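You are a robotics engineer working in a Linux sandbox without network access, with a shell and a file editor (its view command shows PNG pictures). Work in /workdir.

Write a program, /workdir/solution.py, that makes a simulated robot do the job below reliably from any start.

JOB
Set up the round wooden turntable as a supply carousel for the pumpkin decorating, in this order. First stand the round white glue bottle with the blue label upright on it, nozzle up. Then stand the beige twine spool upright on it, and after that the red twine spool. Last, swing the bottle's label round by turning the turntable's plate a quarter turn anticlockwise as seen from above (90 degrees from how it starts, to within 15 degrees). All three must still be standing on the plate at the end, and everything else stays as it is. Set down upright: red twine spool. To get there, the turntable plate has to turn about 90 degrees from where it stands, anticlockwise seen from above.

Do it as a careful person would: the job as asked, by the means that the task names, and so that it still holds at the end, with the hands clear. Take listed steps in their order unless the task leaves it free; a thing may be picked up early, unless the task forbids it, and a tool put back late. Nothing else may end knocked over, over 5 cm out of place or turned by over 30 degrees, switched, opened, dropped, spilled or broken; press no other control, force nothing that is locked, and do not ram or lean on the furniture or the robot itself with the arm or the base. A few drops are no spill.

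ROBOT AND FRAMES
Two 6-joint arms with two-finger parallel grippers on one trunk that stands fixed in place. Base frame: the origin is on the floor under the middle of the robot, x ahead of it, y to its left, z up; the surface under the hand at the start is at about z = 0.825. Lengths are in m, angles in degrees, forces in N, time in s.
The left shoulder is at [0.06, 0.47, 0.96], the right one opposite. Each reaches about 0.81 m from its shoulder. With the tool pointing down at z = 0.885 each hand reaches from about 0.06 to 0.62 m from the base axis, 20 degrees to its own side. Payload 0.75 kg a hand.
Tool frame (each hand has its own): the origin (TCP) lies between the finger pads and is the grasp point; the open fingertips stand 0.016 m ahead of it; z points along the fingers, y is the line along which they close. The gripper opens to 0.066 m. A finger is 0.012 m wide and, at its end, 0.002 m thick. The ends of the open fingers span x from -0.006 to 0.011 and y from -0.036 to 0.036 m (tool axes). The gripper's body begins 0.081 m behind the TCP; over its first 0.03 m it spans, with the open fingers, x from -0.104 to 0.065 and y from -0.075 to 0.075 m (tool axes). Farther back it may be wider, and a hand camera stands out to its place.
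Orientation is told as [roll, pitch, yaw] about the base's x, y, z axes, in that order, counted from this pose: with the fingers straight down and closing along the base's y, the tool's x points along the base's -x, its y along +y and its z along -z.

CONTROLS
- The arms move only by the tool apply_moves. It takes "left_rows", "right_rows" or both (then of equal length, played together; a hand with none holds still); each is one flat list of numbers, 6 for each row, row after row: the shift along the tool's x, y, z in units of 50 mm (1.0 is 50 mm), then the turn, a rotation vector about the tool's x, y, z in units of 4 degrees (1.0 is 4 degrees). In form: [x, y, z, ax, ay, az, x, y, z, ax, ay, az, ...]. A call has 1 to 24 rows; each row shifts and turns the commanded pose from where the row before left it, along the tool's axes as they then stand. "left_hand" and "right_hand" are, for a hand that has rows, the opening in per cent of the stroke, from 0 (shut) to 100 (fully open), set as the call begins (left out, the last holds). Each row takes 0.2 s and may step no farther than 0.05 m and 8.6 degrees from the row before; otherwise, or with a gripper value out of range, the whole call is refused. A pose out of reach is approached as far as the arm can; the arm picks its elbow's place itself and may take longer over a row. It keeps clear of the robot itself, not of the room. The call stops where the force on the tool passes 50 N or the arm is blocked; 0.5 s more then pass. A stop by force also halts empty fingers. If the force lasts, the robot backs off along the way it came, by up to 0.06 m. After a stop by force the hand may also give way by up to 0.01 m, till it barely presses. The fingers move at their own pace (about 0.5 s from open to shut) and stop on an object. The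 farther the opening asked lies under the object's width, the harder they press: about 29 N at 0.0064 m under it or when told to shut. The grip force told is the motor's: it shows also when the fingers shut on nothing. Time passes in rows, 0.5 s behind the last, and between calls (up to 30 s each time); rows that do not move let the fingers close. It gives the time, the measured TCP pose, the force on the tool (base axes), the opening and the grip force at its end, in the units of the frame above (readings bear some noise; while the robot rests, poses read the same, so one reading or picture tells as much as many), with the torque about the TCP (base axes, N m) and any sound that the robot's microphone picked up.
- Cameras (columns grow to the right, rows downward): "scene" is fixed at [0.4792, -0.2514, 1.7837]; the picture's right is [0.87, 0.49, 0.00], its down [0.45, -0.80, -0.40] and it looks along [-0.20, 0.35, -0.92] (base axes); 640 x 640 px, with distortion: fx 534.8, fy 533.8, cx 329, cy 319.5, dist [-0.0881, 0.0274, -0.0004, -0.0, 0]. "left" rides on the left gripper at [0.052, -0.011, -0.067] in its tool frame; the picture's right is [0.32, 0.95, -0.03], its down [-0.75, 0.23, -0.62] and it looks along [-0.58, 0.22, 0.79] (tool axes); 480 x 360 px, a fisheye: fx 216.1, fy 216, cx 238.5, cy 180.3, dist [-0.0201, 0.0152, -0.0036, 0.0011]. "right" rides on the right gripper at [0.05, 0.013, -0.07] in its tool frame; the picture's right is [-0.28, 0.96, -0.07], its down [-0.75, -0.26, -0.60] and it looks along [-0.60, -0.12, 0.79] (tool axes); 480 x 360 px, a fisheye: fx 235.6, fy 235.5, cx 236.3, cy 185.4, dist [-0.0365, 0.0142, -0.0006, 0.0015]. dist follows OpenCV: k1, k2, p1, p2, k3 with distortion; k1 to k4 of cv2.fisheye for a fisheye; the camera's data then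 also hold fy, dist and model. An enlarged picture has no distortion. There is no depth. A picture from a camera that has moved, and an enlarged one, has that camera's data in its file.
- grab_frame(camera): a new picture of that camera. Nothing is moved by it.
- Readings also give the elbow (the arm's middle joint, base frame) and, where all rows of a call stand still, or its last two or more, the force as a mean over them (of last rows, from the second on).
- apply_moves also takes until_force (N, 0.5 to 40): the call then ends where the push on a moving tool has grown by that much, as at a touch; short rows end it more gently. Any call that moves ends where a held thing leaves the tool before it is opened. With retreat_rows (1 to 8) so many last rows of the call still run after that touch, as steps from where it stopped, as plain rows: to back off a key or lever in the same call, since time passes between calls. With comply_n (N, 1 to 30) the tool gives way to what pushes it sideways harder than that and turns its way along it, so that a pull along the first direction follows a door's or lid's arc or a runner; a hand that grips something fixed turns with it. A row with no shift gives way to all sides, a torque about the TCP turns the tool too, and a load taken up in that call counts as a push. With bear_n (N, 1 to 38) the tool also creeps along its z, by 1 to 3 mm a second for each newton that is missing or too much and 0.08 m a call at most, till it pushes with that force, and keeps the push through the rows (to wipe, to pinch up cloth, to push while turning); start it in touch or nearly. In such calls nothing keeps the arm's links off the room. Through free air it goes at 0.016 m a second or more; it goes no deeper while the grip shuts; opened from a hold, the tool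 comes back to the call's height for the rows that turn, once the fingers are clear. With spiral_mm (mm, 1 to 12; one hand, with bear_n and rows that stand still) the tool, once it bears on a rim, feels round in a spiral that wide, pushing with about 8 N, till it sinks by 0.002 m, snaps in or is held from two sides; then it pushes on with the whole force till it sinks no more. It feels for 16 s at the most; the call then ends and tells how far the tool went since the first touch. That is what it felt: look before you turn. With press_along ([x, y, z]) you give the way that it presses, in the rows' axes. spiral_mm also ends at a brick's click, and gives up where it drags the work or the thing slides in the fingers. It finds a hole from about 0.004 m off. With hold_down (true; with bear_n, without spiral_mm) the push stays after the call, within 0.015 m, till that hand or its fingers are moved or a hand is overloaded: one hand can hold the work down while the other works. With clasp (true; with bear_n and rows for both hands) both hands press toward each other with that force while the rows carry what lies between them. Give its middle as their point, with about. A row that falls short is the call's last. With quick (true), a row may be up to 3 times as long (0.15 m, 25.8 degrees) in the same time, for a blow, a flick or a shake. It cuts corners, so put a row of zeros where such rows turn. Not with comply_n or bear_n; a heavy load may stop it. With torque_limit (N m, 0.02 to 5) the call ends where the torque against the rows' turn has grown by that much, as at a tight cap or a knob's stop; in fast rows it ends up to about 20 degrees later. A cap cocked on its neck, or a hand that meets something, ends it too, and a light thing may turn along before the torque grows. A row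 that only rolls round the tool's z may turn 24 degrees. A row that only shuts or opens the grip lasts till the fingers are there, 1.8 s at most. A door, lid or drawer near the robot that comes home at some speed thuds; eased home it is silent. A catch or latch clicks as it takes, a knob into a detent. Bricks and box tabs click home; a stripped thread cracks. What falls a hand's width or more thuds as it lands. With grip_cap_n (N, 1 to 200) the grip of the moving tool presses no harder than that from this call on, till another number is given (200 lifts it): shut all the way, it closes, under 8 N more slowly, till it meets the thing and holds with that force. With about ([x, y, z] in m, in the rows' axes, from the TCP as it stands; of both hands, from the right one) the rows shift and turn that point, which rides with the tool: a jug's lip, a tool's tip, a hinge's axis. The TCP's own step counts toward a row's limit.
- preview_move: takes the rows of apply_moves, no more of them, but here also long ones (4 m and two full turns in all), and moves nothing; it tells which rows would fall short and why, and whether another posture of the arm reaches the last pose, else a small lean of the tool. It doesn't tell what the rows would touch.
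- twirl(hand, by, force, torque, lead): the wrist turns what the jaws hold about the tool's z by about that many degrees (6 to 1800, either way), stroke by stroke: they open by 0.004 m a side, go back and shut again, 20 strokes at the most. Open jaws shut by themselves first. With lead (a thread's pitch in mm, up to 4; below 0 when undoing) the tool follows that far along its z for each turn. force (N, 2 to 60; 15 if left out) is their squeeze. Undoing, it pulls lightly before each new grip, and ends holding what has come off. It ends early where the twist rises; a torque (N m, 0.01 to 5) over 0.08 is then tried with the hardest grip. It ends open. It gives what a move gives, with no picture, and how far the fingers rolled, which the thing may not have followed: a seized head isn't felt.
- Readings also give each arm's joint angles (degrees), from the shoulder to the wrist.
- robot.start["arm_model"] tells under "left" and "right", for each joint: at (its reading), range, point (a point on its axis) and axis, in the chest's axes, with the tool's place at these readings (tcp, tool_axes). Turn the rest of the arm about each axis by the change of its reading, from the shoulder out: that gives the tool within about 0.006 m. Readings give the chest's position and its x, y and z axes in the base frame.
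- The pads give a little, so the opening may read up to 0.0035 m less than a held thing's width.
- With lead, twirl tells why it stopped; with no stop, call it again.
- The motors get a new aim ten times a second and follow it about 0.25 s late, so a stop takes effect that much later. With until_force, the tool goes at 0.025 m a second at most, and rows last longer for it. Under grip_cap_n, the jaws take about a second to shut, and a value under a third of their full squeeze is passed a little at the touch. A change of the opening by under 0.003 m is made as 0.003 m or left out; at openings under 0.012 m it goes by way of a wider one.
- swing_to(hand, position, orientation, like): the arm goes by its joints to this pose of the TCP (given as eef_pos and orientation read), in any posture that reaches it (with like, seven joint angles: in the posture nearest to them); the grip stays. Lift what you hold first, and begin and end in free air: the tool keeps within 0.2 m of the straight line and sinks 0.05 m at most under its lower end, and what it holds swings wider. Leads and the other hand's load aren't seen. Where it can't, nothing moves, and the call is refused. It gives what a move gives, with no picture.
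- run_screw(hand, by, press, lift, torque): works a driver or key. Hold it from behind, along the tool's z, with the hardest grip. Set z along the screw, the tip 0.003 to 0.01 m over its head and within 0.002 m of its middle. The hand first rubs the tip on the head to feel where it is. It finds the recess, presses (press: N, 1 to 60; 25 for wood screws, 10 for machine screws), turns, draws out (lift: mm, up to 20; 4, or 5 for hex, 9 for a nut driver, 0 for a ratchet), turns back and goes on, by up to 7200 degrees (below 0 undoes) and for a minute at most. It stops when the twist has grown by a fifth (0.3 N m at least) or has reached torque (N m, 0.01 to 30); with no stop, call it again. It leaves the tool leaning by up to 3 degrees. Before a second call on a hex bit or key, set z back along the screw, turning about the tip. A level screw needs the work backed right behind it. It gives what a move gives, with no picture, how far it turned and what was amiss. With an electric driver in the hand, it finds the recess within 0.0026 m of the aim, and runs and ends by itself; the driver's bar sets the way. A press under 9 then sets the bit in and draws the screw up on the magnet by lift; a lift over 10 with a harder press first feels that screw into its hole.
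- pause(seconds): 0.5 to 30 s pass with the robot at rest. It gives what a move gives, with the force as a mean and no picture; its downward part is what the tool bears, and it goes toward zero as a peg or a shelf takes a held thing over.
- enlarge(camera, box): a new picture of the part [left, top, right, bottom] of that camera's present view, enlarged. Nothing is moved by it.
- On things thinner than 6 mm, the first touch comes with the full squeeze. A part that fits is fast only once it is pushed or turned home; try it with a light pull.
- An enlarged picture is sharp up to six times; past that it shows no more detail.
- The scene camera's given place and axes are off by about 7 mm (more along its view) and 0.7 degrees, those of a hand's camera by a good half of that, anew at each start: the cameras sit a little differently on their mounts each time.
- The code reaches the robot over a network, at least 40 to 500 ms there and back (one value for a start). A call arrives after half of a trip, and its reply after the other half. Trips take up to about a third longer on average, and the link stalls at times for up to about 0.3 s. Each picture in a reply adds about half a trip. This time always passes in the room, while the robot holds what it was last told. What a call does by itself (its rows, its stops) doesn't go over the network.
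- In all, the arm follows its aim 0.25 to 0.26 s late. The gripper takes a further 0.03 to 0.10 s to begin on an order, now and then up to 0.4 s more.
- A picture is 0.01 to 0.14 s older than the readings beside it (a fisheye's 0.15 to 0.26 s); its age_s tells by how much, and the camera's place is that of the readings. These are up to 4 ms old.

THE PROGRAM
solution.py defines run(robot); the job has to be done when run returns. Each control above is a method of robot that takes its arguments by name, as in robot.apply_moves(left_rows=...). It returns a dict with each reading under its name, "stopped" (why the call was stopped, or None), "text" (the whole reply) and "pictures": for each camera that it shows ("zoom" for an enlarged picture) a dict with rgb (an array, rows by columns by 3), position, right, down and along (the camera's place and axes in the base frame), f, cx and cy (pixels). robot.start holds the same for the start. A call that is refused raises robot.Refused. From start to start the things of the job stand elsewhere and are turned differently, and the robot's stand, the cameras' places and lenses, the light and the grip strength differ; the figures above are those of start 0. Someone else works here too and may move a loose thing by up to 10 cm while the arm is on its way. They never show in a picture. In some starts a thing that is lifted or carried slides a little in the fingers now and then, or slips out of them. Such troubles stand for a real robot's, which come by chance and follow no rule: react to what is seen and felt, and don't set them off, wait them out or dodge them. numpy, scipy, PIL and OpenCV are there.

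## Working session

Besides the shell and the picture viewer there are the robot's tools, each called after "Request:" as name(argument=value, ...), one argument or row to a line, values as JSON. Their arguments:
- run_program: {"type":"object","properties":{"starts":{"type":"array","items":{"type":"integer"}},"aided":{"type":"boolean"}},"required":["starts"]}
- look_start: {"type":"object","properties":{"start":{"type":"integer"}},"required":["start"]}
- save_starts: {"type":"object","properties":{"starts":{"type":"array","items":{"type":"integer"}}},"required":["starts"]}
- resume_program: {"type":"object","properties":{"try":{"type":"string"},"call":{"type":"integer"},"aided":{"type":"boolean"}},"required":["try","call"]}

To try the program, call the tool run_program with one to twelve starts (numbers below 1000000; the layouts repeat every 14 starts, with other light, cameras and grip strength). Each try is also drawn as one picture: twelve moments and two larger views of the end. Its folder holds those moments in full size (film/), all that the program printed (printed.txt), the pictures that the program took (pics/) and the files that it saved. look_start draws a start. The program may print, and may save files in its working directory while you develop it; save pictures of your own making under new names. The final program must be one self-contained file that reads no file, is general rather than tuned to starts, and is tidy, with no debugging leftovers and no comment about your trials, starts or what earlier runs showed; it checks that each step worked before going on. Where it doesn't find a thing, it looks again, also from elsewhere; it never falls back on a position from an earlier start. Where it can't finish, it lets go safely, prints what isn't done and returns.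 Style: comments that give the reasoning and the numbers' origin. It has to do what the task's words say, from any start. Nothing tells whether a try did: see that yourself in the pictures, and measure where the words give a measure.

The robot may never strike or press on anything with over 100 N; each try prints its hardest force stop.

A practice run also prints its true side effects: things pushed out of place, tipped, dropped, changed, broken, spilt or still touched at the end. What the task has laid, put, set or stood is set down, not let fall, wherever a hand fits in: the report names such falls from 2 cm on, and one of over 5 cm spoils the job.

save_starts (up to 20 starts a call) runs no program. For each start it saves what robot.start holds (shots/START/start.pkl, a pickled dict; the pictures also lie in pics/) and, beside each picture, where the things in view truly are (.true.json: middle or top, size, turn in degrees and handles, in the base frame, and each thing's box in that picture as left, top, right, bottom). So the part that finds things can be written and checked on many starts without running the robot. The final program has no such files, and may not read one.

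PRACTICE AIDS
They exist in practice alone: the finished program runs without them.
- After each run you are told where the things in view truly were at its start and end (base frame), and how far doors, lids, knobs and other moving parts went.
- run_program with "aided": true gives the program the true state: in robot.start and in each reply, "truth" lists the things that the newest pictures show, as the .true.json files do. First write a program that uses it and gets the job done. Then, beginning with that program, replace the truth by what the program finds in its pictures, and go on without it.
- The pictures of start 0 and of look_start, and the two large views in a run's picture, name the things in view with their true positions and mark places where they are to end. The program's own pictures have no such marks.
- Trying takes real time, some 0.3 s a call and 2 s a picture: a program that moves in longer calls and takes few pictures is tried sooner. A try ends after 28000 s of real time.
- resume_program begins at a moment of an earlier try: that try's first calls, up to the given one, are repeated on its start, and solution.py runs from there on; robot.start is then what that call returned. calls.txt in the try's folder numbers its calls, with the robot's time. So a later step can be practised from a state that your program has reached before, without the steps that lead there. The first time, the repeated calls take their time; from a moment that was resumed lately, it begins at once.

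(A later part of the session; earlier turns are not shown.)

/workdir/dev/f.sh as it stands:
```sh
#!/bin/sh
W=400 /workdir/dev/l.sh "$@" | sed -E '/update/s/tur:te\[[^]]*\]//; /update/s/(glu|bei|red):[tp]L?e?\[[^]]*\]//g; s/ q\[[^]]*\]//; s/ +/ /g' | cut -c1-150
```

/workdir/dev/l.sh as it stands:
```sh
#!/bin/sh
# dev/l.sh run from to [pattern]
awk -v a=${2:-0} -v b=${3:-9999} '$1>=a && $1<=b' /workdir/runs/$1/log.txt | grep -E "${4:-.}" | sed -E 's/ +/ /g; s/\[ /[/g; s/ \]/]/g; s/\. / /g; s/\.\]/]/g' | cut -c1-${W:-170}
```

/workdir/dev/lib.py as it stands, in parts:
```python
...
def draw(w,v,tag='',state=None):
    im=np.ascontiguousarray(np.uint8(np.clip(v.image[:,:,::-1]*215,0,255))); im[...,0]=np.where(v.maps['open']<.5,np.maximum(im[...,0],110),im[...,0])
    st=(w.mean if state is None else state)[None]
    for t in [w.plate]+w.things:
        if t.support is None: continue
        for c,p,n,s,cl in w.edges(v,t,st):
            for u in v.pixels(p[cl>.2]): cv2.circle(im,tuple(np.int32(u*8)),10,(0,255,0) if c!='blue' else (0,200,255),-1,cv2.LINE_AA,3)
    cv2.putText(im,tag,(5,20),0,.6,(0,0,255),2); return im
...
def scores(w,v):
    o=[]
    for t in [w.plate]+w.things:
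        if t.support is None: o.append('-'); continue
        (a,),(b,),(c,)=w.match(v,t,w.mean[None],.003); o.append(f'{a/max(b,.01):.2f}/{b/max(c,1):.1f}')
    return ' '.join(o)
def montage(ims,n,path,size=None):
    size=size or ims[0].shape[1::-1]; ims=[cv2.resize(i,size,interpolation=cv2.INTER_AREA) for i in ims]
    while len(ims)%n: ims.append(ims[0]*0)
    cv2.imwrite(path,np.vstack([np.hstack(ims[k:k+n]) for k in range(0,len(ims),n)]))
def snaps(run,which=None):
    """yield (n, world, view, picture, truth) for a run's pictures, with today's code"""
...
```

```bash
cd /workdir && dev/f.sh 012_start19 73 100; echo; dev/f.sh 012_start16 80 88; cat > dev/show.py <<'EOF'
exec(open('/workdir/dev/lib.py').read())
ims=[]
for a in sys.argv[1:]:
    run,ns=a.split(':'); ns=sum([list(range(int(x.split('-')[0]),int(x.split('-')[-1])+1)) for x in ns.split(',')],[])
    for n,w,v,pic,T in snaps(run,ns): ims.append(draw(w,v,f'{run[9:]}:{n} '+scores(w,v)))
montage(ims,min(3,len(ims)),'/workdir/v/show.png',(480,360))
EOF
python3 dev/show.py 012_start19:79-86 012_start16:80-87
```

```text
 73 140.0 update left [1.00 0.90 - 1.00] 
 73 140.0 grip cost 0.09 left off[-1.1 0.4 16.3] z[30.6 -12.3 -46.9] 
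 74 145.5 swing left d[0 -0 0 -0.1 0.2 0.1] 
 76 146.9 update left [1.00 - - 1.00] 
 77 149.4 line left [588.8 285.3 924.3] d[-0.7 -1 1.7] F[-17.2 5.8 0.1] 
 79 150.7 update left [- - - 0.99] 
 80 153.2 line left [617.2 273.7 879.8] d[-0 -0.5 1.7] F[-17 5.8 2.1] 
 82 154.6 update left [- - - 0.96] 
 83 157.0 set_fingers left 0 width 0.0414 
 84 159.1 line left [619 272.4 961] d[-1.7 -1.1 -3.6] F[-3.3 0.5 -10.7] 
 84 159.1 put_down red spool
 86 160.4 follow_slide 0.48->0.94 SLID red:le[0.7 0.7 2.5] tilt1.3/0 in[30.1 -0.1 46.7 0.1 -146.1] w0.0416 
 86 160.4 update left [- - - 0.94] 
 86 160.4 spot cost 0.01 off[-44.8 77.6 0] axis[0 0 1] 
 87 164.0 swing left d[0.1 -0.1 0.8 -0.1 -0.6 0.1] 
 88 164.0 update scene [1.00 0.98 0.95 -] 
 90 166.5 follow_slide 1.00->1.00 red:le[0.8 4.3 1.6] tilt0.1/2 in[30.1 -0.1 46.7 0.1 -146.1] w0.0416 
 90 166.5 update left [1.00 - 1.00 1.00] 
 91 169.2 line left [378 117.4 978.4] d[0.6 -0.6 -1.9] F[3.1 -1 5.9] 
 95 173.6 lower_to_touch [379.5 115.1 966.2] F[2.7 -3.7 11.7] foot 3.8 true [0.86, 0.955] [0.421, 0.036, 0.86] 
 97 175.0 follow_slide 1.00->1.00 red:le[1.7 2.9 2.8] tilt0.8/1 in[30 -0 46.9 0.1 -146.2] w0.0416 
 97 175.0 update left [0.91 0.90 1.00 1.00] 
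 98 179.0 set_fingers left 100 width 0.0659 
 99 181.2 line left [352.4 144.4 1033.3] d[1.7 -0.6 1.2] F[0.6 1.5 -9.3] 
100 186.1 swing left d[-0 -0.6 0.4 0 -0.4 -0] 

 80 134.0 update left [- - - 0.97] 
 81 136.0 line left [659 157.3 875] d[0.1 1.1 1.2] F[-25 14.5 0.5] 
 83 137.2 update left [- - - 1.00] 
 84 139.1 set_fingers left 0 width 0.0437 
 85 141.3 line left [659.1 158.3 955] d[-0.8 -1.1 -2] F[-2.3 2.1 -9.6] 
 85 141.3 put_down red spool
 87 142.5 follow_slide 0.53->0.90 SLID red:le[-7.3 -1.7 3.2] tilt0.2/0 in[20.6 0.1 31.9 0.5 -145] w0.0437 
 87 142.5 update left [- - - 0.90] 
 87 142.5 spot cost 0.00 off[-39 67.6 0] axis[0 0 1] 
 88 146.3 swing left d[-0.1 0.1 0.2 -0.1 -0.1 0.1] 
```

View /workdir/v/show.png

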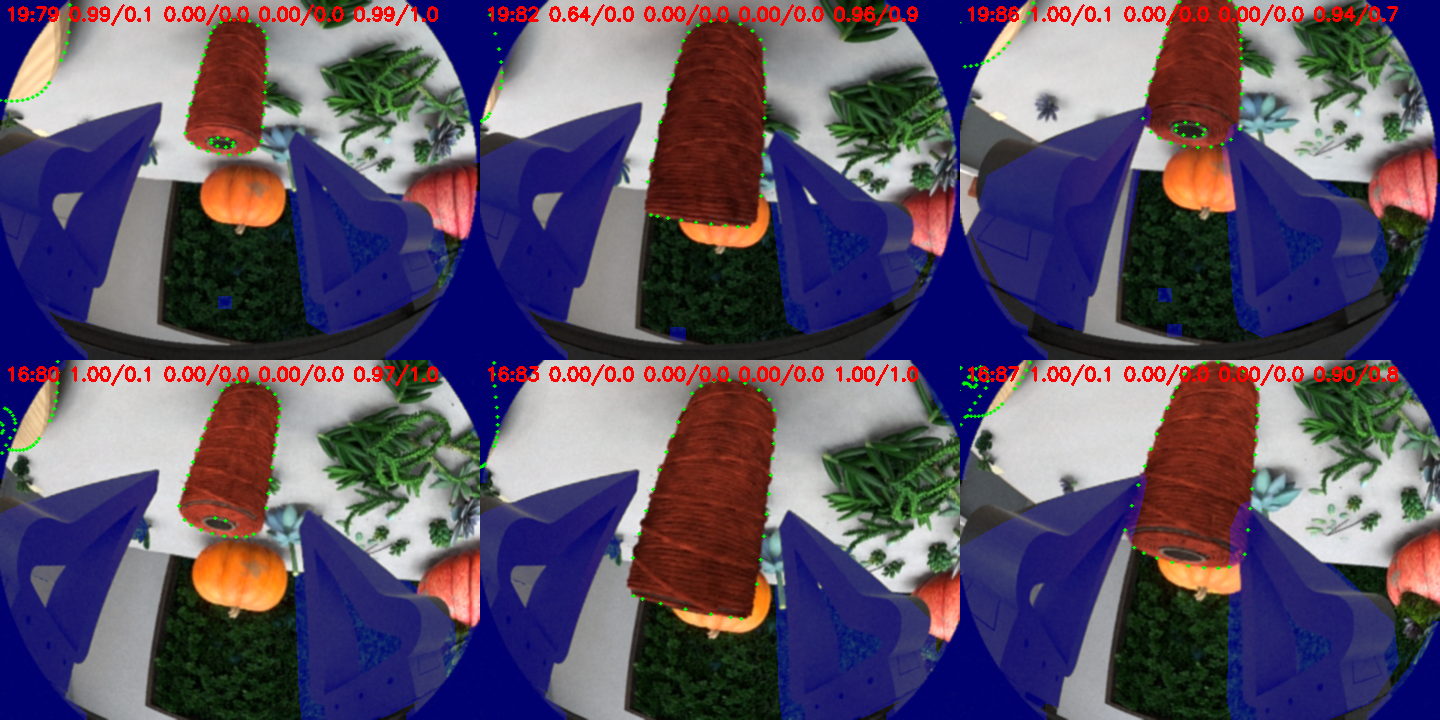

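```bash
cd /workdir && dev/l.sh 012_start12 18 33; dev/f.sh 012_start12 34 58 | grep -v 'update left'; python3 dev/show.py 012_start12:21,27-34,44-49; python3 - <<'EOF'
import cv2,numpy as np
a=cv2.imread('/workdir/v/show.png'); b=cv2.imread('/workdir/v/s1.png'); cv2.imwrite('/workdir/v/show.png',np.vstack([a[:720],b]))
EOF
```

```text
 18 33.7 set_fingers left 0 width 0.0452 
 19 36.1 line left [488.9 205.1 979] d[-1.3 -0.6 -3.9] F[-2.8 1.6 -11.2] q[28.7 28.9 65.1 6.4 84.1 23] 
 19 36.1 put_down glue bottle
 21 37.3 follow_slide 0.94->0.94 glu:le[-1.6 -3.5 0.7] tilt90.5/91 in[16.4 0 1.3 0 -90] w0.0452 
 21 37.3 update left [0.64 0.94 - -] tur:te[-1 -4.2 0.2] 
 21 37.3 spot cost 0.07 off[94.5 0 0] axis[0 0 1] 
 22 41.4 STOPPED apply_moves stopped in row 10 (left hand): the held thing left the tool; the commanded pose is now the measured one
 22 41.4 SOUND thud
 22 41.4 SETBACK swing the left arm stopped: stopped in row 10 (left hand): the held thing left the tool; the commanded pose is now the measured one
 22 41.4 back_off 
 23 42.7 set_fingers left 0 width 0.0 
 24 44.5 line left [513.2 153.7 1076.8] d[-1.5 1.5 12.9] F[-1.2 0.7 -9.5] q[34.1 14.6 72.9 0.6 56.2 18.1] 
 25 46.2 set_fingers left 100 width 0.0661 
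 26 50.3 swing left q[-25.5 -21.4 104.1 0.6 97.9 -3.5] d[-1.6 -0.4 -0.4 1.2 0.4 -1.1] 
 28 51.1 update scene [0.60 0.21 0.90 0.84] tur:te[-1.3 -3.8 1.4] bei:te[-2.1 -4.2 1.3] red:te[-2.3 -7.7 0.6] 
 28 51.1 find scene True [0.62 0.98 0.90 1.00] glu:tLe[-0.2 -5.8 0.1] (1.8s)
 28 51.1 overview missing [] turned -0.3 true -0.0 (2.6s)
 28 51.1 pick_up glue bottle
 29 57.9 swing left q[35.6 25.7 51.2 0.8 93.8 -3.8] d[-0.1 -0.1 0.4 0.1 -0.4 -0.2] 
 31 59.1 update left [0.58 0.98 0.83 -] tur:te[-1.6 -3.4 1.6] glu:tLe[-0.2 -5.3 0.4] 
 31 59.1 grip cost 2.92 left off[-6.1 15.6 1.9] z[16.8 -9.7 -53.9] 
 33 68.7 swing left q[25.8 30.8 67.4 2 62.6 130.6] d[-0.1 0.1 -0.2 -0.1 -0 -0.2] 
 36 71.8 line left [572.4 217.7 914.3] d[0 0.5 -0.7] F[4.1 -2.4 5.8] 
 39 75.3 line left [583.6 221.8 861.9] d[-0.6 0.1 -0.1] F[2.3 -1.1 4.8] 
 42 78.9 set_fingers left 0 width 0.0461 
 43 81.5 line left [582.5 221.8 981.6] d[-0 0.6 -3.7] F[-2.8 0.6 -11.3] 
 43 81.5 put_down glue bottle
 45 82.7 follow_slide 0.94->0.94 glu:le[-4.6 -5.3 2.4] tilt89.8/90 in[15.8 -0 5.5 0 -105.2] w0.0461 
 45 82.7 spot cost 0.15 off[90.8 24.3 0] axis[0 0 1] 
 47 92.0 swing left d[0.2 0.3 0.4 1.1 -0.1 -1.1] 
 48 92.0 update scene [0.97 0.97 0.93 1.00] 
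 50 93.9 follow_slide 0.98->0.98 glu:le[-7.7 -4.7 0.8] tilt0.4/0 in[15.8 0 5.5 0 -105.2] w0.0461 
 51 95.8 line left [479.9 6.9 994.4] d[0.8 -0.3 -1.5] F[2.6 -3.6 5.1] 
 56 100.3 lower_to_touch [482 6.3 978.8] F[3 -1.6 7.8] foot 0.4 true [0.879, 1.042] [0.394, -0.016, 0.879] 
 58 101.4 follow_slide 0.97->0.97 glu:le[-6.1 -3.7 1.1] tilt0.5/1 in[15.8 0 5.5 0 -105.2] w0.0461 
```

View /workdir/v/show.png

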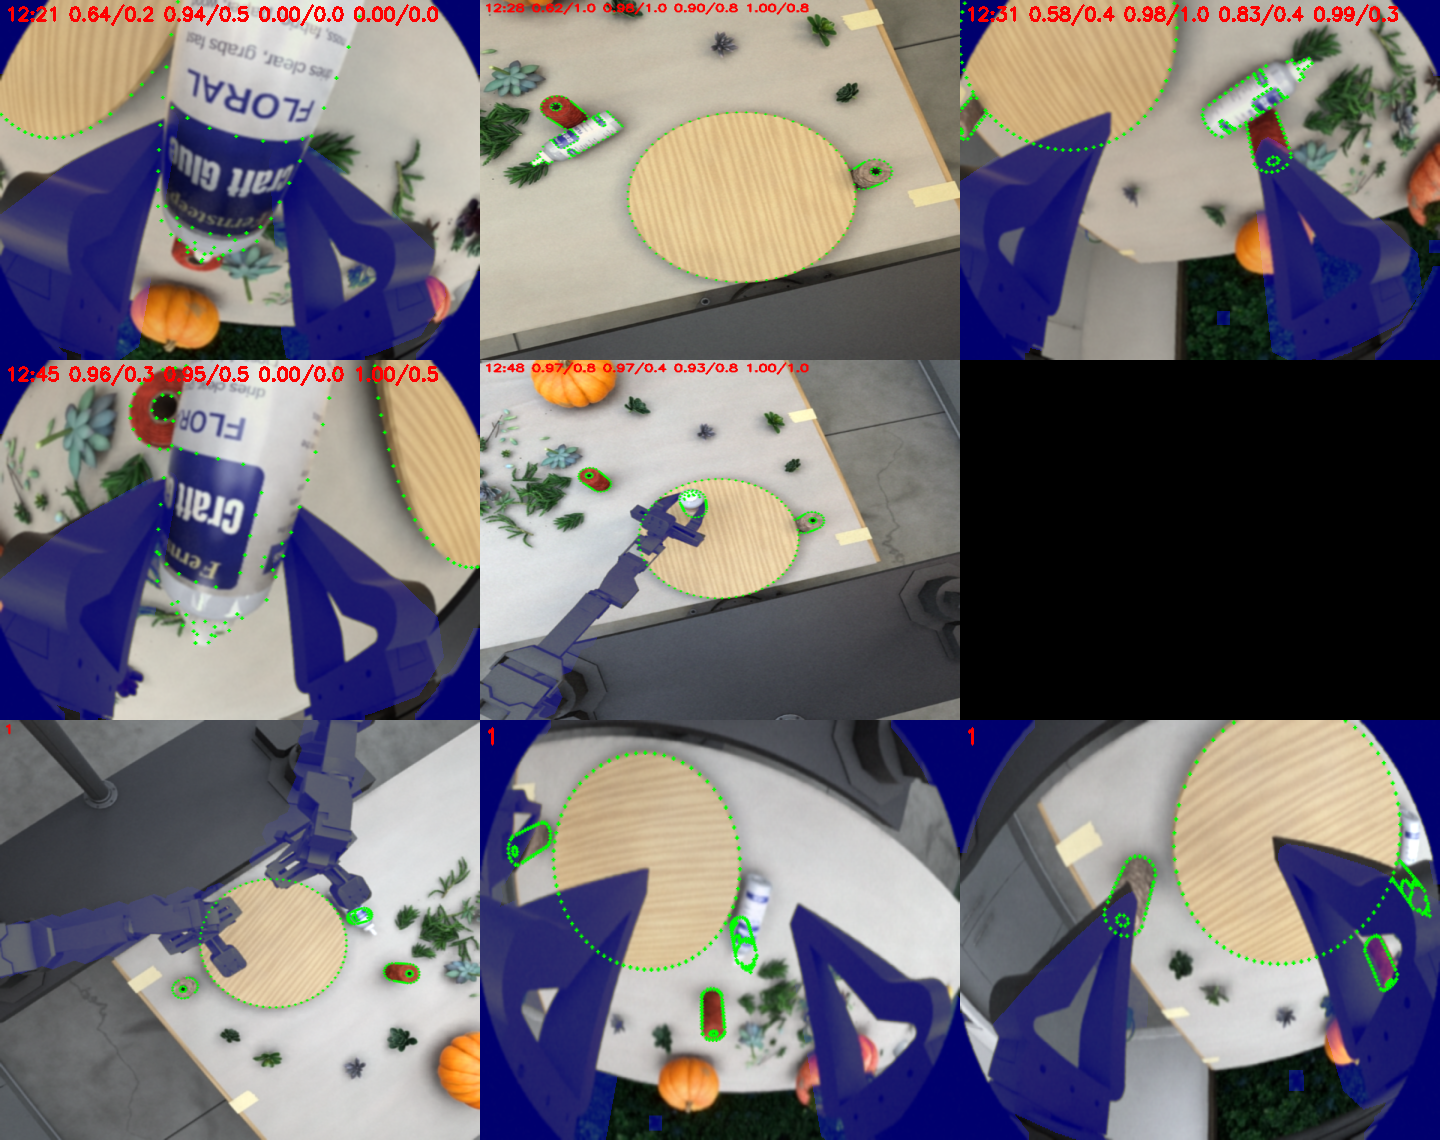

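```bash
cd /workdir && wc -l parts/*.py && cat parts/10_base.py parts/20_kin.py parts/30_arm.py
```

```text
   90 parts/10_base.py
   67 parts/20_kin.py
  100 parts/30_arm.py
  145 parts/40_shapes.py
  117 parts/50_view.py
  440 parts/60_world.py
  214 parts/70_plan.py
  331 parts/80_job.py
 1504 total
"""Stand the glue bottle and two twine spools on the turntable, then turn its plate a quarter turn.

The readings of the hands are degrees off and no height is known beforehand, so one estimate holds
the table's height, the things' places and sizes, and the errors of the cameras and arms. Every
picture refines it through the outlines of the things. Grips and places are chosen by trying
candidates against the arms' reach and the room around them.
"""
import contextlib
import itertools

import cv2
import numpy as np
from scipy.spatial.transform import Rotation

UP = np.array([0.0, 0.0, 1.0])
DEG = np.pi / 180
TOOL_DOWN = np.diag([-1.0, 1.0, -1.0])  # the tool's axes at orientation [0, 0, 0]
STROKE = 0.066                          # the gripper's full opening
TIP = 0.016                             # the fingertips stand this far ahead of the TCP
HANDS = ("left", "right")


class Setback(Exception):
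    """A step did not work; it may be tried again after a new look."""


def unit(v):
    return v / np.maximum(np.linalg.norm(v, axis=-1, keepdims=True), 1e-12)


def dot(a, b):
    return np.sum(a * b, axis=-1)


def wrap(angle, period=2 * np.pi):
    return (angle + period / 2) % period - period / 2


def level(heading):
    """The level unit vector(s) with this heading."""
    return np.stack([np.cos(heading), np.sin(heading), np.zeros_like(heading)], axis=-1)


def heading_of(v):
    return np.arctan2(v[..., 1], v[..., 0])


def turn(vector):
    """The rotation matrix (or a stack of them) for rotation vectors."""
    return Rotation.from_rotvec(vector).as_matrix()


def turn_vector(matrix):
    return Rotation.from_matrix(matrix).as_rotvec()


def aligning(a, b):
    """The least rotation that takes the direction a to b."""
    return turn(unit(np.cross(a, b)) * np.arccos(np.clip(a @ b, -1, 1)))


def about(axis, angles):
    """A stack of rotations about one coordinate axis (0, 1 or 2)."""
    i, j = (axis + 1) % 3, (axis + 2) % 3
    out = np.zeros(np.shape(angles) + (3, 3))
    out[..., axis, axis] = 1
    out[..., i, i] = out[..., j, j] = np.cos(angles)
    out[..., j, i] = np.sin(angles)
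    out[..., i, j] = -out[..., j, i]
    return out


def apply(matrices, vectors):
    return np.einsum("...ij,...j->...i", matrices, vectors)


def inverse(matrices):
    return np.swapaxes(matrices, -1, -2)


def grid(*values):
    """All combinations of the values, as one flat array for each."""
    return [column.ravel() for column in np.meshgrid(*values, indexing="ij")]


def leaning(heading, tilt):
    """The axes of a tool whose fingers point down and, by `tilt`, toward the heading."""
    return about(2, heading) @ about(1, -tilt) @ TOOL_DOWN


# ------------------------------------------------------------------------------------ kinematics

class Chain:
    """One arm's joints: waist, shoulder, elbow and a wrist of three axes that meet in a point."""

    USED = [0, 1, 3, 4, 5, 6]  # the third of the seven readings is a fixed joint
    FLANGE = np.array([[0.0, 0, 1], [0, 1, 0], [-1, 0, 0]])  # the tool's z lies along the last link

    def __init__(self, model, chest):
        points = np.array(model["point"]) + chest
        self.shoulder = points[1]
        self.upper = np.linalg.norm(points[3] - points[1])
        self.fore = np.linalg.norm(points[5] - points[3])
        self.last = np.linalg.norm(np.array(model["tcp"]) + chest - points[5])
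        self.range = np.array(model["range"])[self.USED] * DEG
        # The left arm mirrors the right one: its waist and rolls count the other way.
        side = np.sign(model["axis"][0][2])
        self.signs = np.array([side, 1, 1, side, 1, side])
        # The upper arm is cranked: it leans forward by this much at a shoulder reading of zero.
        upper = points[3] - points[1]
        ahead = level(side * model["at"][0] * DEG)
        self.crank = np.arctan2(upper @ ahead, upper[2]) - model["at"][1] * DEG

    def frames(self, joints):
        """The axes of the six links, and the places of elbow, wrist and TCP."""
        q = np.moveaxis(joints * self.signs, -1, 0)
        angles = [q[0], q[1] + self.crank - np.pi / 2, q[2] - self.crank, q[3], q[4], q[5]]
        steps = [about(axis, angle) for axis, angle in zip((2, 1, 1, 0, 1, 0), angles)]
        links = list(itertools.accumulate(steps, np.matmul))
        elbow = self.shoulder + self.upper * links[1][..., 0]
        wrist = elbow + self.fore * links[2][..., 0]
        return links, elbow, wrist, wrist + self.last * links[5][..., 0]

    def pose(self, joints):
        links, _, _, tcp = self.frames(joints)
        return tcp, links[5] @ self.FLANGE

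    def solve(self, place, axes, near, offsets=0.0):
        """Joints for poses (elbow up) and the angle left to the nearest limit (below 0: no reach).

        Of the wrist's two ways to a pose it takes the one nearer to `near`. `offsets` is what the
        joints truly have beyond their readings.
        """
        wrist = place - self.last * axes[..., 2] - self.shoulder
        span = np.linalg.norm(wrist, axis=-1)
        cosine = (span ** 2 - self.upper ** 2 - self.fore ** 2) / (2 * self.upper * self.fore)
        bend = np.arccos(np.clip(cosine, -1, 1))
        rise = np.arcsin(wrist[..., 2] / span) + np.arctan2(
            self.fore * np.sin(bend), self.upper + self.fore * np.cos(bend))
        waist = heading_of(wrist)
        rest = inverse(about(2, waist) @ about(1, bend - rise)) @ axes @ self.FLANGE.T
        ways = []
        for sign in (1, -1):
            roll = np.arctan2(sign * rest[..., 1, 0], -sign * rest[..., 2, 0])
            pitch = sign * np.arccos(np.clip(rest[..., 0, 0], -1, 1))
            end = inverse(about(0, roll) @ about(1, pitch)) @ rest
            ways.append(self.signs * np.stack(
                [waist, np.pi / 2 - rise - self.crank, bend + self.crank, roll, pitch,
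                 np.arctan2(end[..., 2, 1], end[..., 1, 1])], axis=-1) - offsets)
        spare = [np.minimum(q - self.range[:, 0], self.range[:, 1] - q).min(-1) for q in ways]
        cost = [np.abs(q - near)[..., [3, 5]].sum(-1) + 100 * (s < 0) for q, s in zip(ways, spare)]
        first = cost[0] <= cost[1]
        # A straight elbow is a limit as well: 1 cm of stretch that is left counts as 0.1 rad.
        spare = np.minimum(np.where(first, *spare), (self.upper + self.fore - 0.002 - span) / 0.1)
        return np.where(first[..., None], *ways), spare


# ---------------------------------------------------------------------------------------- motion

class Arm:
    """Moves one arm so that its readings arrive where they are wanted, in spite of soft joints."""

    ROW_SHIFT, ROW_TURN = 0.05, 4 * DEG            # the units of a row
    LAGGING = np.array([1, 1, 1, 0, 1, 0], bool)   # the two rolls bear no weight and hardly lag

    def __init__(self, robot, hand):
        self.robot, self.hand = robot, hand
        self.chain = Chain(robot.start["arm_model"][hand], np.array(robot.start["chest position"]))
        self.trim = np.zeros((2, 6))  # what the lag had beyond the rule, counting down and up
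        self.way = np.zeros(6, int)   # 1 where a joint last counted up
        self.note(robot.start)
        self.aim = self.joints        # the commanded joints; only a guess until they are anchored
        self.anchored = False

    def note(self, reply):
        self.joints = np.array(reply[self.hand + "_joint angles"])[Chain.USED] * DEG
        self.width = reply[self.hand + "_gripper_width"]
        if reply["stopped"]:
            self.aim, self.anchored = self.joints + self.lag(self.joints), False
            raise Setback(f"the {self.hand} arm stopped: {reply['stopped']}")

    def call(self, control, **arguments):
        try:
            self.note(getattr(self.robot, control)(**arguments))
        except self.robot.Refused as refusal:
            raise Setback(f"the {self.hand} arm's move was refused: {refusal}") from refusal

    def lag(self, joints):
        """How far each joint stays behind its command, for the way that it last went.

        The figures (degrees) are command less reading for this kind of arm. Friction and sag add
        up when a joint lifts, and at the shoulder both grow with the links' levers.
        """
        links, elbow, wrist, tcp = self.chain.frames(joints)
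        levers = np.diff([self.chain.shoulder, elbow, wrist, tcp], axis=0) @ links[0][:, 0]
        load = levers @ [5.0, 2.3, 1.4]
        rule = np.array([[-0.15, -0.9 - load, -0.9, 0, -0.35, 0],
                         [0.15, 0.2 - 0.38 * load, 0.1, 0, 0.2, 0]]) * DEG
        return (rule + self.trim)[self.way, np.arange(6)]

    def aim_for(self, joints, before):
        """The command that brings the joints there from `before`."""
        moving = np.abs(joints - before) > 0.03 * DEG
        self.way = np.where(moving, joints > before, self.way).astype(int)
        return joints + self.lag(joints)

    def learn(self, wanted):
        """After a move through free air, about half of what is missing is lag; the rest is chance."""
        index = self.way, np.arange(6)
        missing = np.where(self.LAGGING & self.anchored, wanted - self.joints, 0)
        # Near full stretch the joints can be degrees off with the tool in place; that part is left out.
        place = self.chain.pose(self.joints)[0]
        levers = (self.chain.pose(self.joints + 1e-5 * np.diag(self.LAGGING))[0] - place) / 1e-5
        missing = levers @ np.linalg.solve(levers.T @ levers + 0.1 ** 2 * np.eye(3), missing @ levers)
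        self.trim[index] = np.clip(self.trim[index] + 0.6 * missing, -1.5 * DEG, 1.5 * DEG)

    def anchor(self):
        """Rows count from the last command, which no reading tells; a swing on the spot sets it."""
        aim = self.joints + self.lag(self.joints)
        place, axes = self.chain.pose(aim)
        # Roll is taken from what yaw and pitch leave, which stays exact for a level tool too.
        turned = axes @ TOOL_DOWN
        yaw = heading_of(turned[:, 0])
        pitch = np.arctan2(-turned[2, 0], np.hypot(*turned[:2, 0]))
        rest = (about(2, yaw) @ about(1, pitch)).T @ turned
        orientation = np.array([np.arctan2(rest[2, 1], rest[1, 1]), pitch, yaw]) / DEG
        self.call("swing_to", hand=self.hand, position=place.tolist(),
                  orientation=orientation.tolist(), like=np.insert(aim / DEG, 2, 0).tolist())
        self.aim, self.anchored = aim, True

    def follow(self, path):
        """Pass through these joint angles, one set a row."""
        before, aim, rows = self.joints, self.aim, []
        for joints in path:
            last, aim, before = aim, self.aim_for(joints, before), joints
            # A joint that reverses makes the command jump, which may take more than one row.
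            steps = [self.chain.pose(last)]
            steps += between(steps[0], self.chain.pose(aim), 0.045, 8 * DEG)
            rows += [[*((p1 - p0) @ a0 / self.ROW_SHIFT), *(turn_vector(a0.T @ a1) / self.ROW_TURN)]
                     for (p0, a0), (p1, a1) in zip(steps, steps[1:])]
        for first in range(0, len(rows), 24):
            self.call("apply_moves", **{self.hand + "_rows": np.ravel(rows[first:first + 24]).tolist()})
        self.aim = aim

    def set_fingers(self, percent):
        """Move the fingers only; three still rows cover their 0.5 s stroke and a late start."""
        self.call("apply_moves", **{self.hand + "_rows": [0] * 18, self.hand + "_hand": percent})


def between(start, end, shift, angle):
    """Poses on the straight way after `start` up to `end`, at most this shift and angle apart."""
    (p0, a0), (p1, a1) = start, end
    whole = turn_vector(a1 @ a0.T)
    count = int(max(np.linalg.norm(p1 - p0) / shift, np.linalg.norm(whole) / angle)) + 1
    return [(p0 + s * (p1 - p0), turn(s * whole) @ a0) for s in np.arange(1, count + 1) / count]
```

```bash
cd /workdir && cat parts/40_shapes.py parts/50_view.py
```

```text
# ---------------------------------------------------------------------------------------- shapes

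def finger_balls(opening):
    """The two fingers as balls (x, y, z, radius in tool axes): wedges that grow behind the tips."""
    balls = []
    for back in (0.003, 0.012, 0.024, 0.038, 0.056, 0.076):
        thick, wide = 0.0015 + 0.125 * back, 0.006 + 0.3 * back
        for side, across in itertools.product((-1, 1), (-1, 0, 1)):
            balls.append([0.002 + across * (wide - thick), side * (opening / 2 + thick), TIP - back, thick])
    return np.array(balls)


# The rest of a hand: the rail (0.15 m wide, from 0.081 m behind the TCP), the camera on the +x
# side, the bracket on the -x side, and the wrist.
HAND_BALLS = np.array(
    [[x, y, -0.1, 0.021] for x in (-0.016, 0.016) for y in np.linspace(-0.058, 0.058, 5)]
    + [[0.051, y, -0.077, 0.016] for y in (-0.013, 0.013)]
    + [[-0.055, 0, -0.12, 0.022], [-0.088, 0, -0.112, 0.031], [0, 0, -0.14, 0.04], [0, 0, -0.19, 0.04]])


def posed(balls, place, axes):
    """Balls given in a frame, seen from outside it; the frame may be a stack of frames."""
    centres = place[..., None, :] + balls[..., :3] @ inverse(axes)
    return np.concatenate([centres, np.broadcast_to(balls[..., 3:], centres.shape[:-1] + (1,))], axis=-1)


def arm_balls(chain, joints):
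    """The hand (without fingers), forearm and upper arm as balls in the base frame."""
    links, elbow, _, tcp = chain.frames(joints)
    link = np.array([[along, 0, 0, 0.042] for along in np.linspace(0.06, 0.3, 5)])
    return np.concatenate([posed(HAND_BALLS, tcp, links[5] @ Chain.FLANGE), posed(link, elbow, links[2]),
                           posed(link, chain.shoulder, links[1])], axis=-2)


class Thing:
    """A round thing. Its own frame has the origin at its middle, z toward its top and x to its label.

    radius and slender (length over radius) are (typical value, spread): first guesses that the
    pictures replace. profile lists the corners of its side from the foot up, as shares of its radius
    and length; patches are the label's blue fields (from, to, degrees from, to).
    """

    def __init__(self, name, colour, radius, slender, profile, patches=(), pedestal=0.0):
        self.name, self.colour, self.guess = name, colour, np.transpose([radius, slender])
        self.profile = np.array([(0, 0), *profile, (0, profile[-1][1])]) - [0, 0.5]
        self.patches, self.pedestal = patches, pedestal
        self.support = None  # "table", "plate" or the hand that holds it; None while it is lost
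        self.lying = False
        self.roll_spread = (15 if patches else 0.1) * DEG  # only a label makes the roll matter

    def outline(self, eye, radius, length):
        """The silhouette seen from `eye` (a stack of places, in the thing's frame)."""
        steps = np.diff(self.profile, axis=0) * [1, self.guess[0, 1]]
        slopes = np.arctan2(-steps[:, 0], steps[:, 1])  # how far each face's normal rises
        for (width, height), below, above in zip(self.profile[1:], slopes, slopes[1:]):
            if above > below:
                # A corner is on the silhouette where just one of its two faces is in view.
                count = 72 if self.pedestal else int(20 * width)
                out = level(np.arange(count) * 2 * np.pi / count)
                points = out * width * radius + height * length * UP
                faces = [np.cos(slope) * out + np.sin(slope) * UP for slope in (below, above)]
                shown = (dot(eye - points, faces[0]) > 0) != (dot(eye - points, faces[1]) > 0)
                yield points, np.cross(UP, out), faces[0] + faces[1], shown
        for low, high, slope, step in zip(self.profile, self.profile[1:], slopes, steps):
            width, height = np.linspace(low, high, int(2.4 * step[1]) + 2)[1:-1].T[..., None]
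            # A face is on it along the two lines where the sight grazes it.
            grazing = low[0] * radius[..., 0] + np.tan(slope) * (low[1] * length[..., 0] - eye[..., 2])
            grazing /= np.linalg.norm(eye[..., :2], axis=-1)
            for side in (-1, 1) if len(width) else ():
                out = level(heading_of(eye) + side * np.arccos(np.clip(grazing, -1, 1)))
                yield (out * width * radius + height * length * UP, np.cos(slope) * UP - np.sin(slope) * out,
                       out, np.abs(grazing) < 1)

    def label(self, eye, radius, length):
        """The borders of the blue fields, where they face `eye`."""
        for low, high, first, last in self.patches:
            arc = level(np.linspace(first, last, int((last - first) / 17) + 2)[1:-1] * DEG)
            shares = np.linspace(low, high, int(20 * (high - low)) + 3)[1:-1, None]
            borders = [(arc, share, np.cross(UP, arc), facing * UP) for share, facing in ((low, -1), (high, 1))]
            borders += [(level(angle * DEG), shares, UP, level((angle + facing * 90) * DEG))
                        for angle, facing in ((first, -1), (last, 1))]
            for out, share, tangent, outward in borders:
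                points = out * radius + (share - 0.5) * length * UP
                yield points, tangent, outward, dot(unit(eye - points), out) > 0.2

    def core(self, eye, radius, length):
        """The mouth of a spool's core. It tells a standing spool from one that lies along the sight."""
        out, facing = level(np.arange(8) * 45 * DEG), np.sign(eye[..., 2:])
        points = 0.3 * out * radius + facing * length / 2 * UP
        yield points, np.cross(UP, out), out, (facing * unit(eye - points))[..., 2] > 0.35

    def edges(self, eye, radius, length):
        """For each kind of edge: the colour inside it, its points, their normals and their weights.

        A point weighs nothing where it does not show, and little where the edge runs along the sight.
        """
        eye, radius, length = eye[:, None], radius[:, None, None], length[:, None, None]
        marks = [] if self.pedestal else [(self.label, "ink") if self.patches else (self.core, "hole")]
        for kind, colour in [(self.outline, self.colour)] + marks:
            pieces = []
            for points, tangent, outward, shown in kind(eye, radius, length):
                normals = np.cross(tangent, unit(points - eye))
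                normals *= np.sign(dot(normals, outward))[..., None]
                pieces.append((np.broadcast_to(points, normals.shape), unit(normals),
                               shown * np.linalg.norm(normals, axis=-1)))
            yield colour, *(np.concatenate(part, axis=1) for part in zip(*pieces))

    def cylinders(self, radius, length):
        """Cylinders (from, to, radius) that take it in: one for the body, and one for a cap."""
        shoulder = self.profile[self.profile[:, 0] > 0.7, 1].max()
        cap = self.profile[self.profile[:, 1] > shoulder]
        yield -length / 2, shoulder * length, radius
        if len(cap):
            yield shoulder * length, cap[-1, 1] * length, cap[:, 0].max() * radius

    def balls(self, radius, length):
        """The thing as balls in its own frame, with small ones for the corner round its foot."""
        balls = [[*(0.75 * radius * level(angle) + (0.25 * radius - length / 2) * UP), 0.25 * radius]
                 for angle in np.arange(6) * 60 * DEG]
        for low, high, width in self.cylinders(radius, length):
            balls += [[0, 0, height, width] for height in np.linspace(low + width, high - width, 4)]
        return np.array(balls)


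def behind_cylinder(eye, sights, radius, length):
    """Whether a cylinder round the z axis cuts the sights (vectors from `eye`) short."""
    square = np.maximum(dot(sights[..., :2], sights[..., :2]), 1e-12)
    nearest = -dot(eye[..., :2], sights[..., :2]) / square
    half = np.sqrt(np.maximum(nearest ** 2 - (dot(eye[..., :2], eye[..., :2]) - radius ** 2) / square, 0))
    ends = [(side * length / 2 - eye[..., 2]) / (sights[..., 2] + 1e-12) for side in (-1, 1)]
    enter, leave = np.maximum(nearest - half, np.minimum(*ends)), np.minimum(nearest + half, np.maximum(*ends))
    return np.maximum(enter, 0) < np.minimum(leave, 1)


def things_of_the_job():
    """The plate, then the things in the order in which they go on it; proportions are from pictures."""
    spool = [(0.88, 0), (1, 0.04), (1, 0.96), (0.88, 1)]
    bottle = [(0.85, 0), (1, 0.025), (1, 0.755), (0.85, 0.8), (0.58, 0.825), (0.58, 0.905), (0.25, 0.905), (0.17, 1.035)]
    label = [(0.11, 0.169, -60, 60), (0.436, 0.673, -60, 60), (0.58, 0.645, 77, 160), (0.58, 0.645, -160, -77)]
    return [Thing("turntable", "wood", (0.16, 0.025), (0.118, 0.004), [(1, 0), (1, 1)], pedestal=0.136),
            Thing("glue bottle", "pale", (0.023, 0.002), (6.6, 0.08), bottle, label),
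            Thing("beige spool", "beige", (0.023, 0.002), (4.1, 0.25), spool),
            Thing("red spool", "red", (0.023, 0.002), (4.1, 0.25), spool)]


# -------------------------------------------------------------------------------------- pictures

def ramp(value, zero, one):
    return np.clip((value - zero) / (one - zero), 0, 1)


def band(value, zero, one, still_one, zero_again):
    return ramp(value, zero, one) * ramp(value, zero_again, still_one)


class View:
    """One picture with its lens, and maps (0 to 1) of what each pixel's colour could belong to."""

    def __init__(self, picture, arm=None):
        self.camera = arm.hand if arm else "scene"
        self.joints = arm.joints if arm else None
        self.place, self.axes = camera_pose(picture)
        self.fisheye = picture.get("model") == "fisheye"
        self.f = picture["f"]
        self.scale = np.array([self.f, picture.get("fy", self.f)])
        self.middle = np.array([picture["cx"], picture["cy"]])
        # Both lens models come down to a table of the image radius by the angle off the axis
        # (the tangential terms are far under a pixel).
        k = picture.get("dist", np.zeros(5))
        self.angles = np.linspace(0, (95 if self.fisheye else 55) * DEG, 400)
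        plain = self.angles if self.fisheye else np.tan(self.angles)
        self.radii = plain * np.polyval([*k[3::-1], 1] if self.fisheye else [k[4], k[1], k[0], 1], plain ** 2)
        self.image, self.maps = self.colours(picture["rgb"])
        self.maps["open"] = np.ones(self.image.shape[:2], np.float32)
        if self.fisheye:  # black outside its image circle
            black = cv2.morphologyEx(np.uint8(picture["rgb"].max(2) < 10), cv2.MORPH_OPEN, np.ones((5, 5)))
            self.maps["open"] -= cv2.dilate(black, np.ones((9, 9)))

    @staticmethod
    def colours(rgb):
        """Colours count relative to the table's white paper, which takes out light and colour cast."""
        image = cv2.GaussianBlur(rgb.astype(np.float32), (0, 0), 0.8)
        unclipped = image[image.max(2) < 250]
        # Nothing else that is large has as much blue in it as the paper; where that is overexposed,
        # the fringes of the shadows on it are left.
        image /= np.median(unclipped[unclipped[:, 2] >= 0.9 * np.percentile(unclipped[:, 2], 99.5)], axis=0)
        red, green, blue = cv2.split(cv2.GaussianBlur(image, (0, 0), 0.7))
        warm = (red - blue) / (red + blue + 0.05)
        hue = (green - blue) / np.maximum(red - blue, 0.01)  # 0 for red, 0.5 for orange, 1 for yellow
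        tint = 0.05 * ramp(green, 0.88, 0.75)                # what the wood's glow adds in the shade
        maps = {"wood": band(hue, 0.3, 0.42, 1.15, 1.4) * band(warm, 0.04, 0.1, 0.4, 0.48)
                * np.maximum(ramp(green, 0.55, 0.7), ramp(warm, 0.15, 0.2)),
                "beige": band(hue, 0.12, 0.22, 0.52, 0.64) * band(warm, 0.03, 0.06, 0.17 + tint, 0.24 + tint)
                * band(green, 0.07, 0.14, 0.74, 0.87),
                "red": ramp(warm, 0.2, 0.35) * ramp(hue, 0.34, 0.25),
                "blue": ramp(warm, -0.1, -0.2) * ramp((blue - green) / (blue + 0.05), 0.12, 0.25)}
        maps["pale"] = np.maximum(ramp(warm - tint, 0.09, 0.05) * ramp(blue, 0.25, 0.4), maps["blue"])
        maps["ink"] = ramp((blue - green) / (blue + 0.05), -0.06, 0.02)  # the label's blue in any light
        return image, {name: values.astype(np.float32) for name, values in maps.items()}

    def pixels(self, points):
        """Where points given in the camera's axes show."""
        off = np.maximum(np.hypot(points[..., 0], points[..., 1]), 1e-9)
        radius = np.interp(np.arctan2(off, points[..., 2]), self.angles, self.radii, right=10.0)
        return points[..., :2] * (radius / off)[..., None] * self.scale + self.middle

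    def rays(self, pixels):
        """The directions, in the camera's axes, in which pixels look."""
        flat = (pixels - self.middle) / self.scale
        angle = np.interp(np.linalg.norm(flat, axis=-1), self.radii, self.angles)[..., None]
        return np.concatenate([unit(flat) * np.sin(angle), np.cos(angle)], axis=-1)

    def sample(self, name, pixels):
        """A map (or with None the picture) at a two-dimensional array of pixels; 0 outside."""
        return cv2.remap(self.maps[name] if name else self.image, pixels.astype(np.float32), None, cv2.INTER_LINEAR)

    def fits(self, kind, inner, outer):
        """How well (1 at best) pixels inside and outside of an edge look like this kind of edge."""
        inside, outside = self.sample(None, inner), self.sample(None, outer)
        if kind == "pale":  # white on white: any change of shade will do, but no blue outside
            change = np.abs(inside - outside).max(-1)
            return self.sample(kind, inner) * ramp(change, 0.01, 0.07) - 2 * self.sample("blue", outer)
        # Paper, wood and both twines are light in the red channel.
        darker = ramp(inside[..., 0] / (outside[..., 0] + 0.01), 0.9, 0.65)
        if kind == "hole":
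            return darker
        if kind == "ink":
            return darker * self.sample(kind, inner)
        # Wood in the shade passes for beige, but it is lighter than the twine beside it.
        return self.sample(kind, inner) - self.sample(kind, outer) * (1 - darker * (kind == "beige"))

    def cover(self, balls):
        """Mark as hidden what lies behind the hull of these balls (camera's axes)."""
        ahead = unit(balls[:, :3])
        across = unit(np.cross(ahead, [0.0, 1.0, 0.0]))
        rim = np.concatenate([balls[:, :3] + balls[:, 3:] * apply(turn(angle * ahead), across)
                              for angle in np.arange(8) * 45 * DEG])
        rim = rim[unit(rim)[:, 2] > np.cos(self.angles[-1])]
        if len(rim) > 2:
            cv2.fillConvexPoly(self.maps["open"], cv2.convexHull(np.int32(self.pixels(rim).round())), 0)

    def fingertip(self, expected, side):
        """The pixel of an open finger's top inner corner, if it stands against a light ground."""
        left, top = np.int32(expected) - 30  # a mount that is 12 mm off shifts it by about 30 px
        window = self.image[max(top, 0):top + 75, max(left, 0):left + 60].max(2)
        dark, light = np.percentile(window, [10, 90])
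        if min(left, top) < 0 or light < 2.2 * dark:
            return None
        _, labels = cv2.connectedComponents(np.uint8(window < (dark + light) / 2))
        rows, columns = np.nonzero(labels == np.bincount(labels[labels > 0]).argmax())
        # A finger ends in a point; anything dark that joins it makes the top blunt or cuts it off.
        if rows.min() < 3 or np.sum(rows < rows.min() + 6) > 150:
            return None
        columns = columns[rows <= rows.min() + 1]
        return np.array([left + (columns.max() if side < 0 else columns.min()), top + rows.min()], float)


def camera_pose(picture):
    u, _, vt = np.linalg.svd(np.transpose([picture["right"], picture["down"], picture["along"]]))
    return np.array(picture["position"]), u @ vt
```

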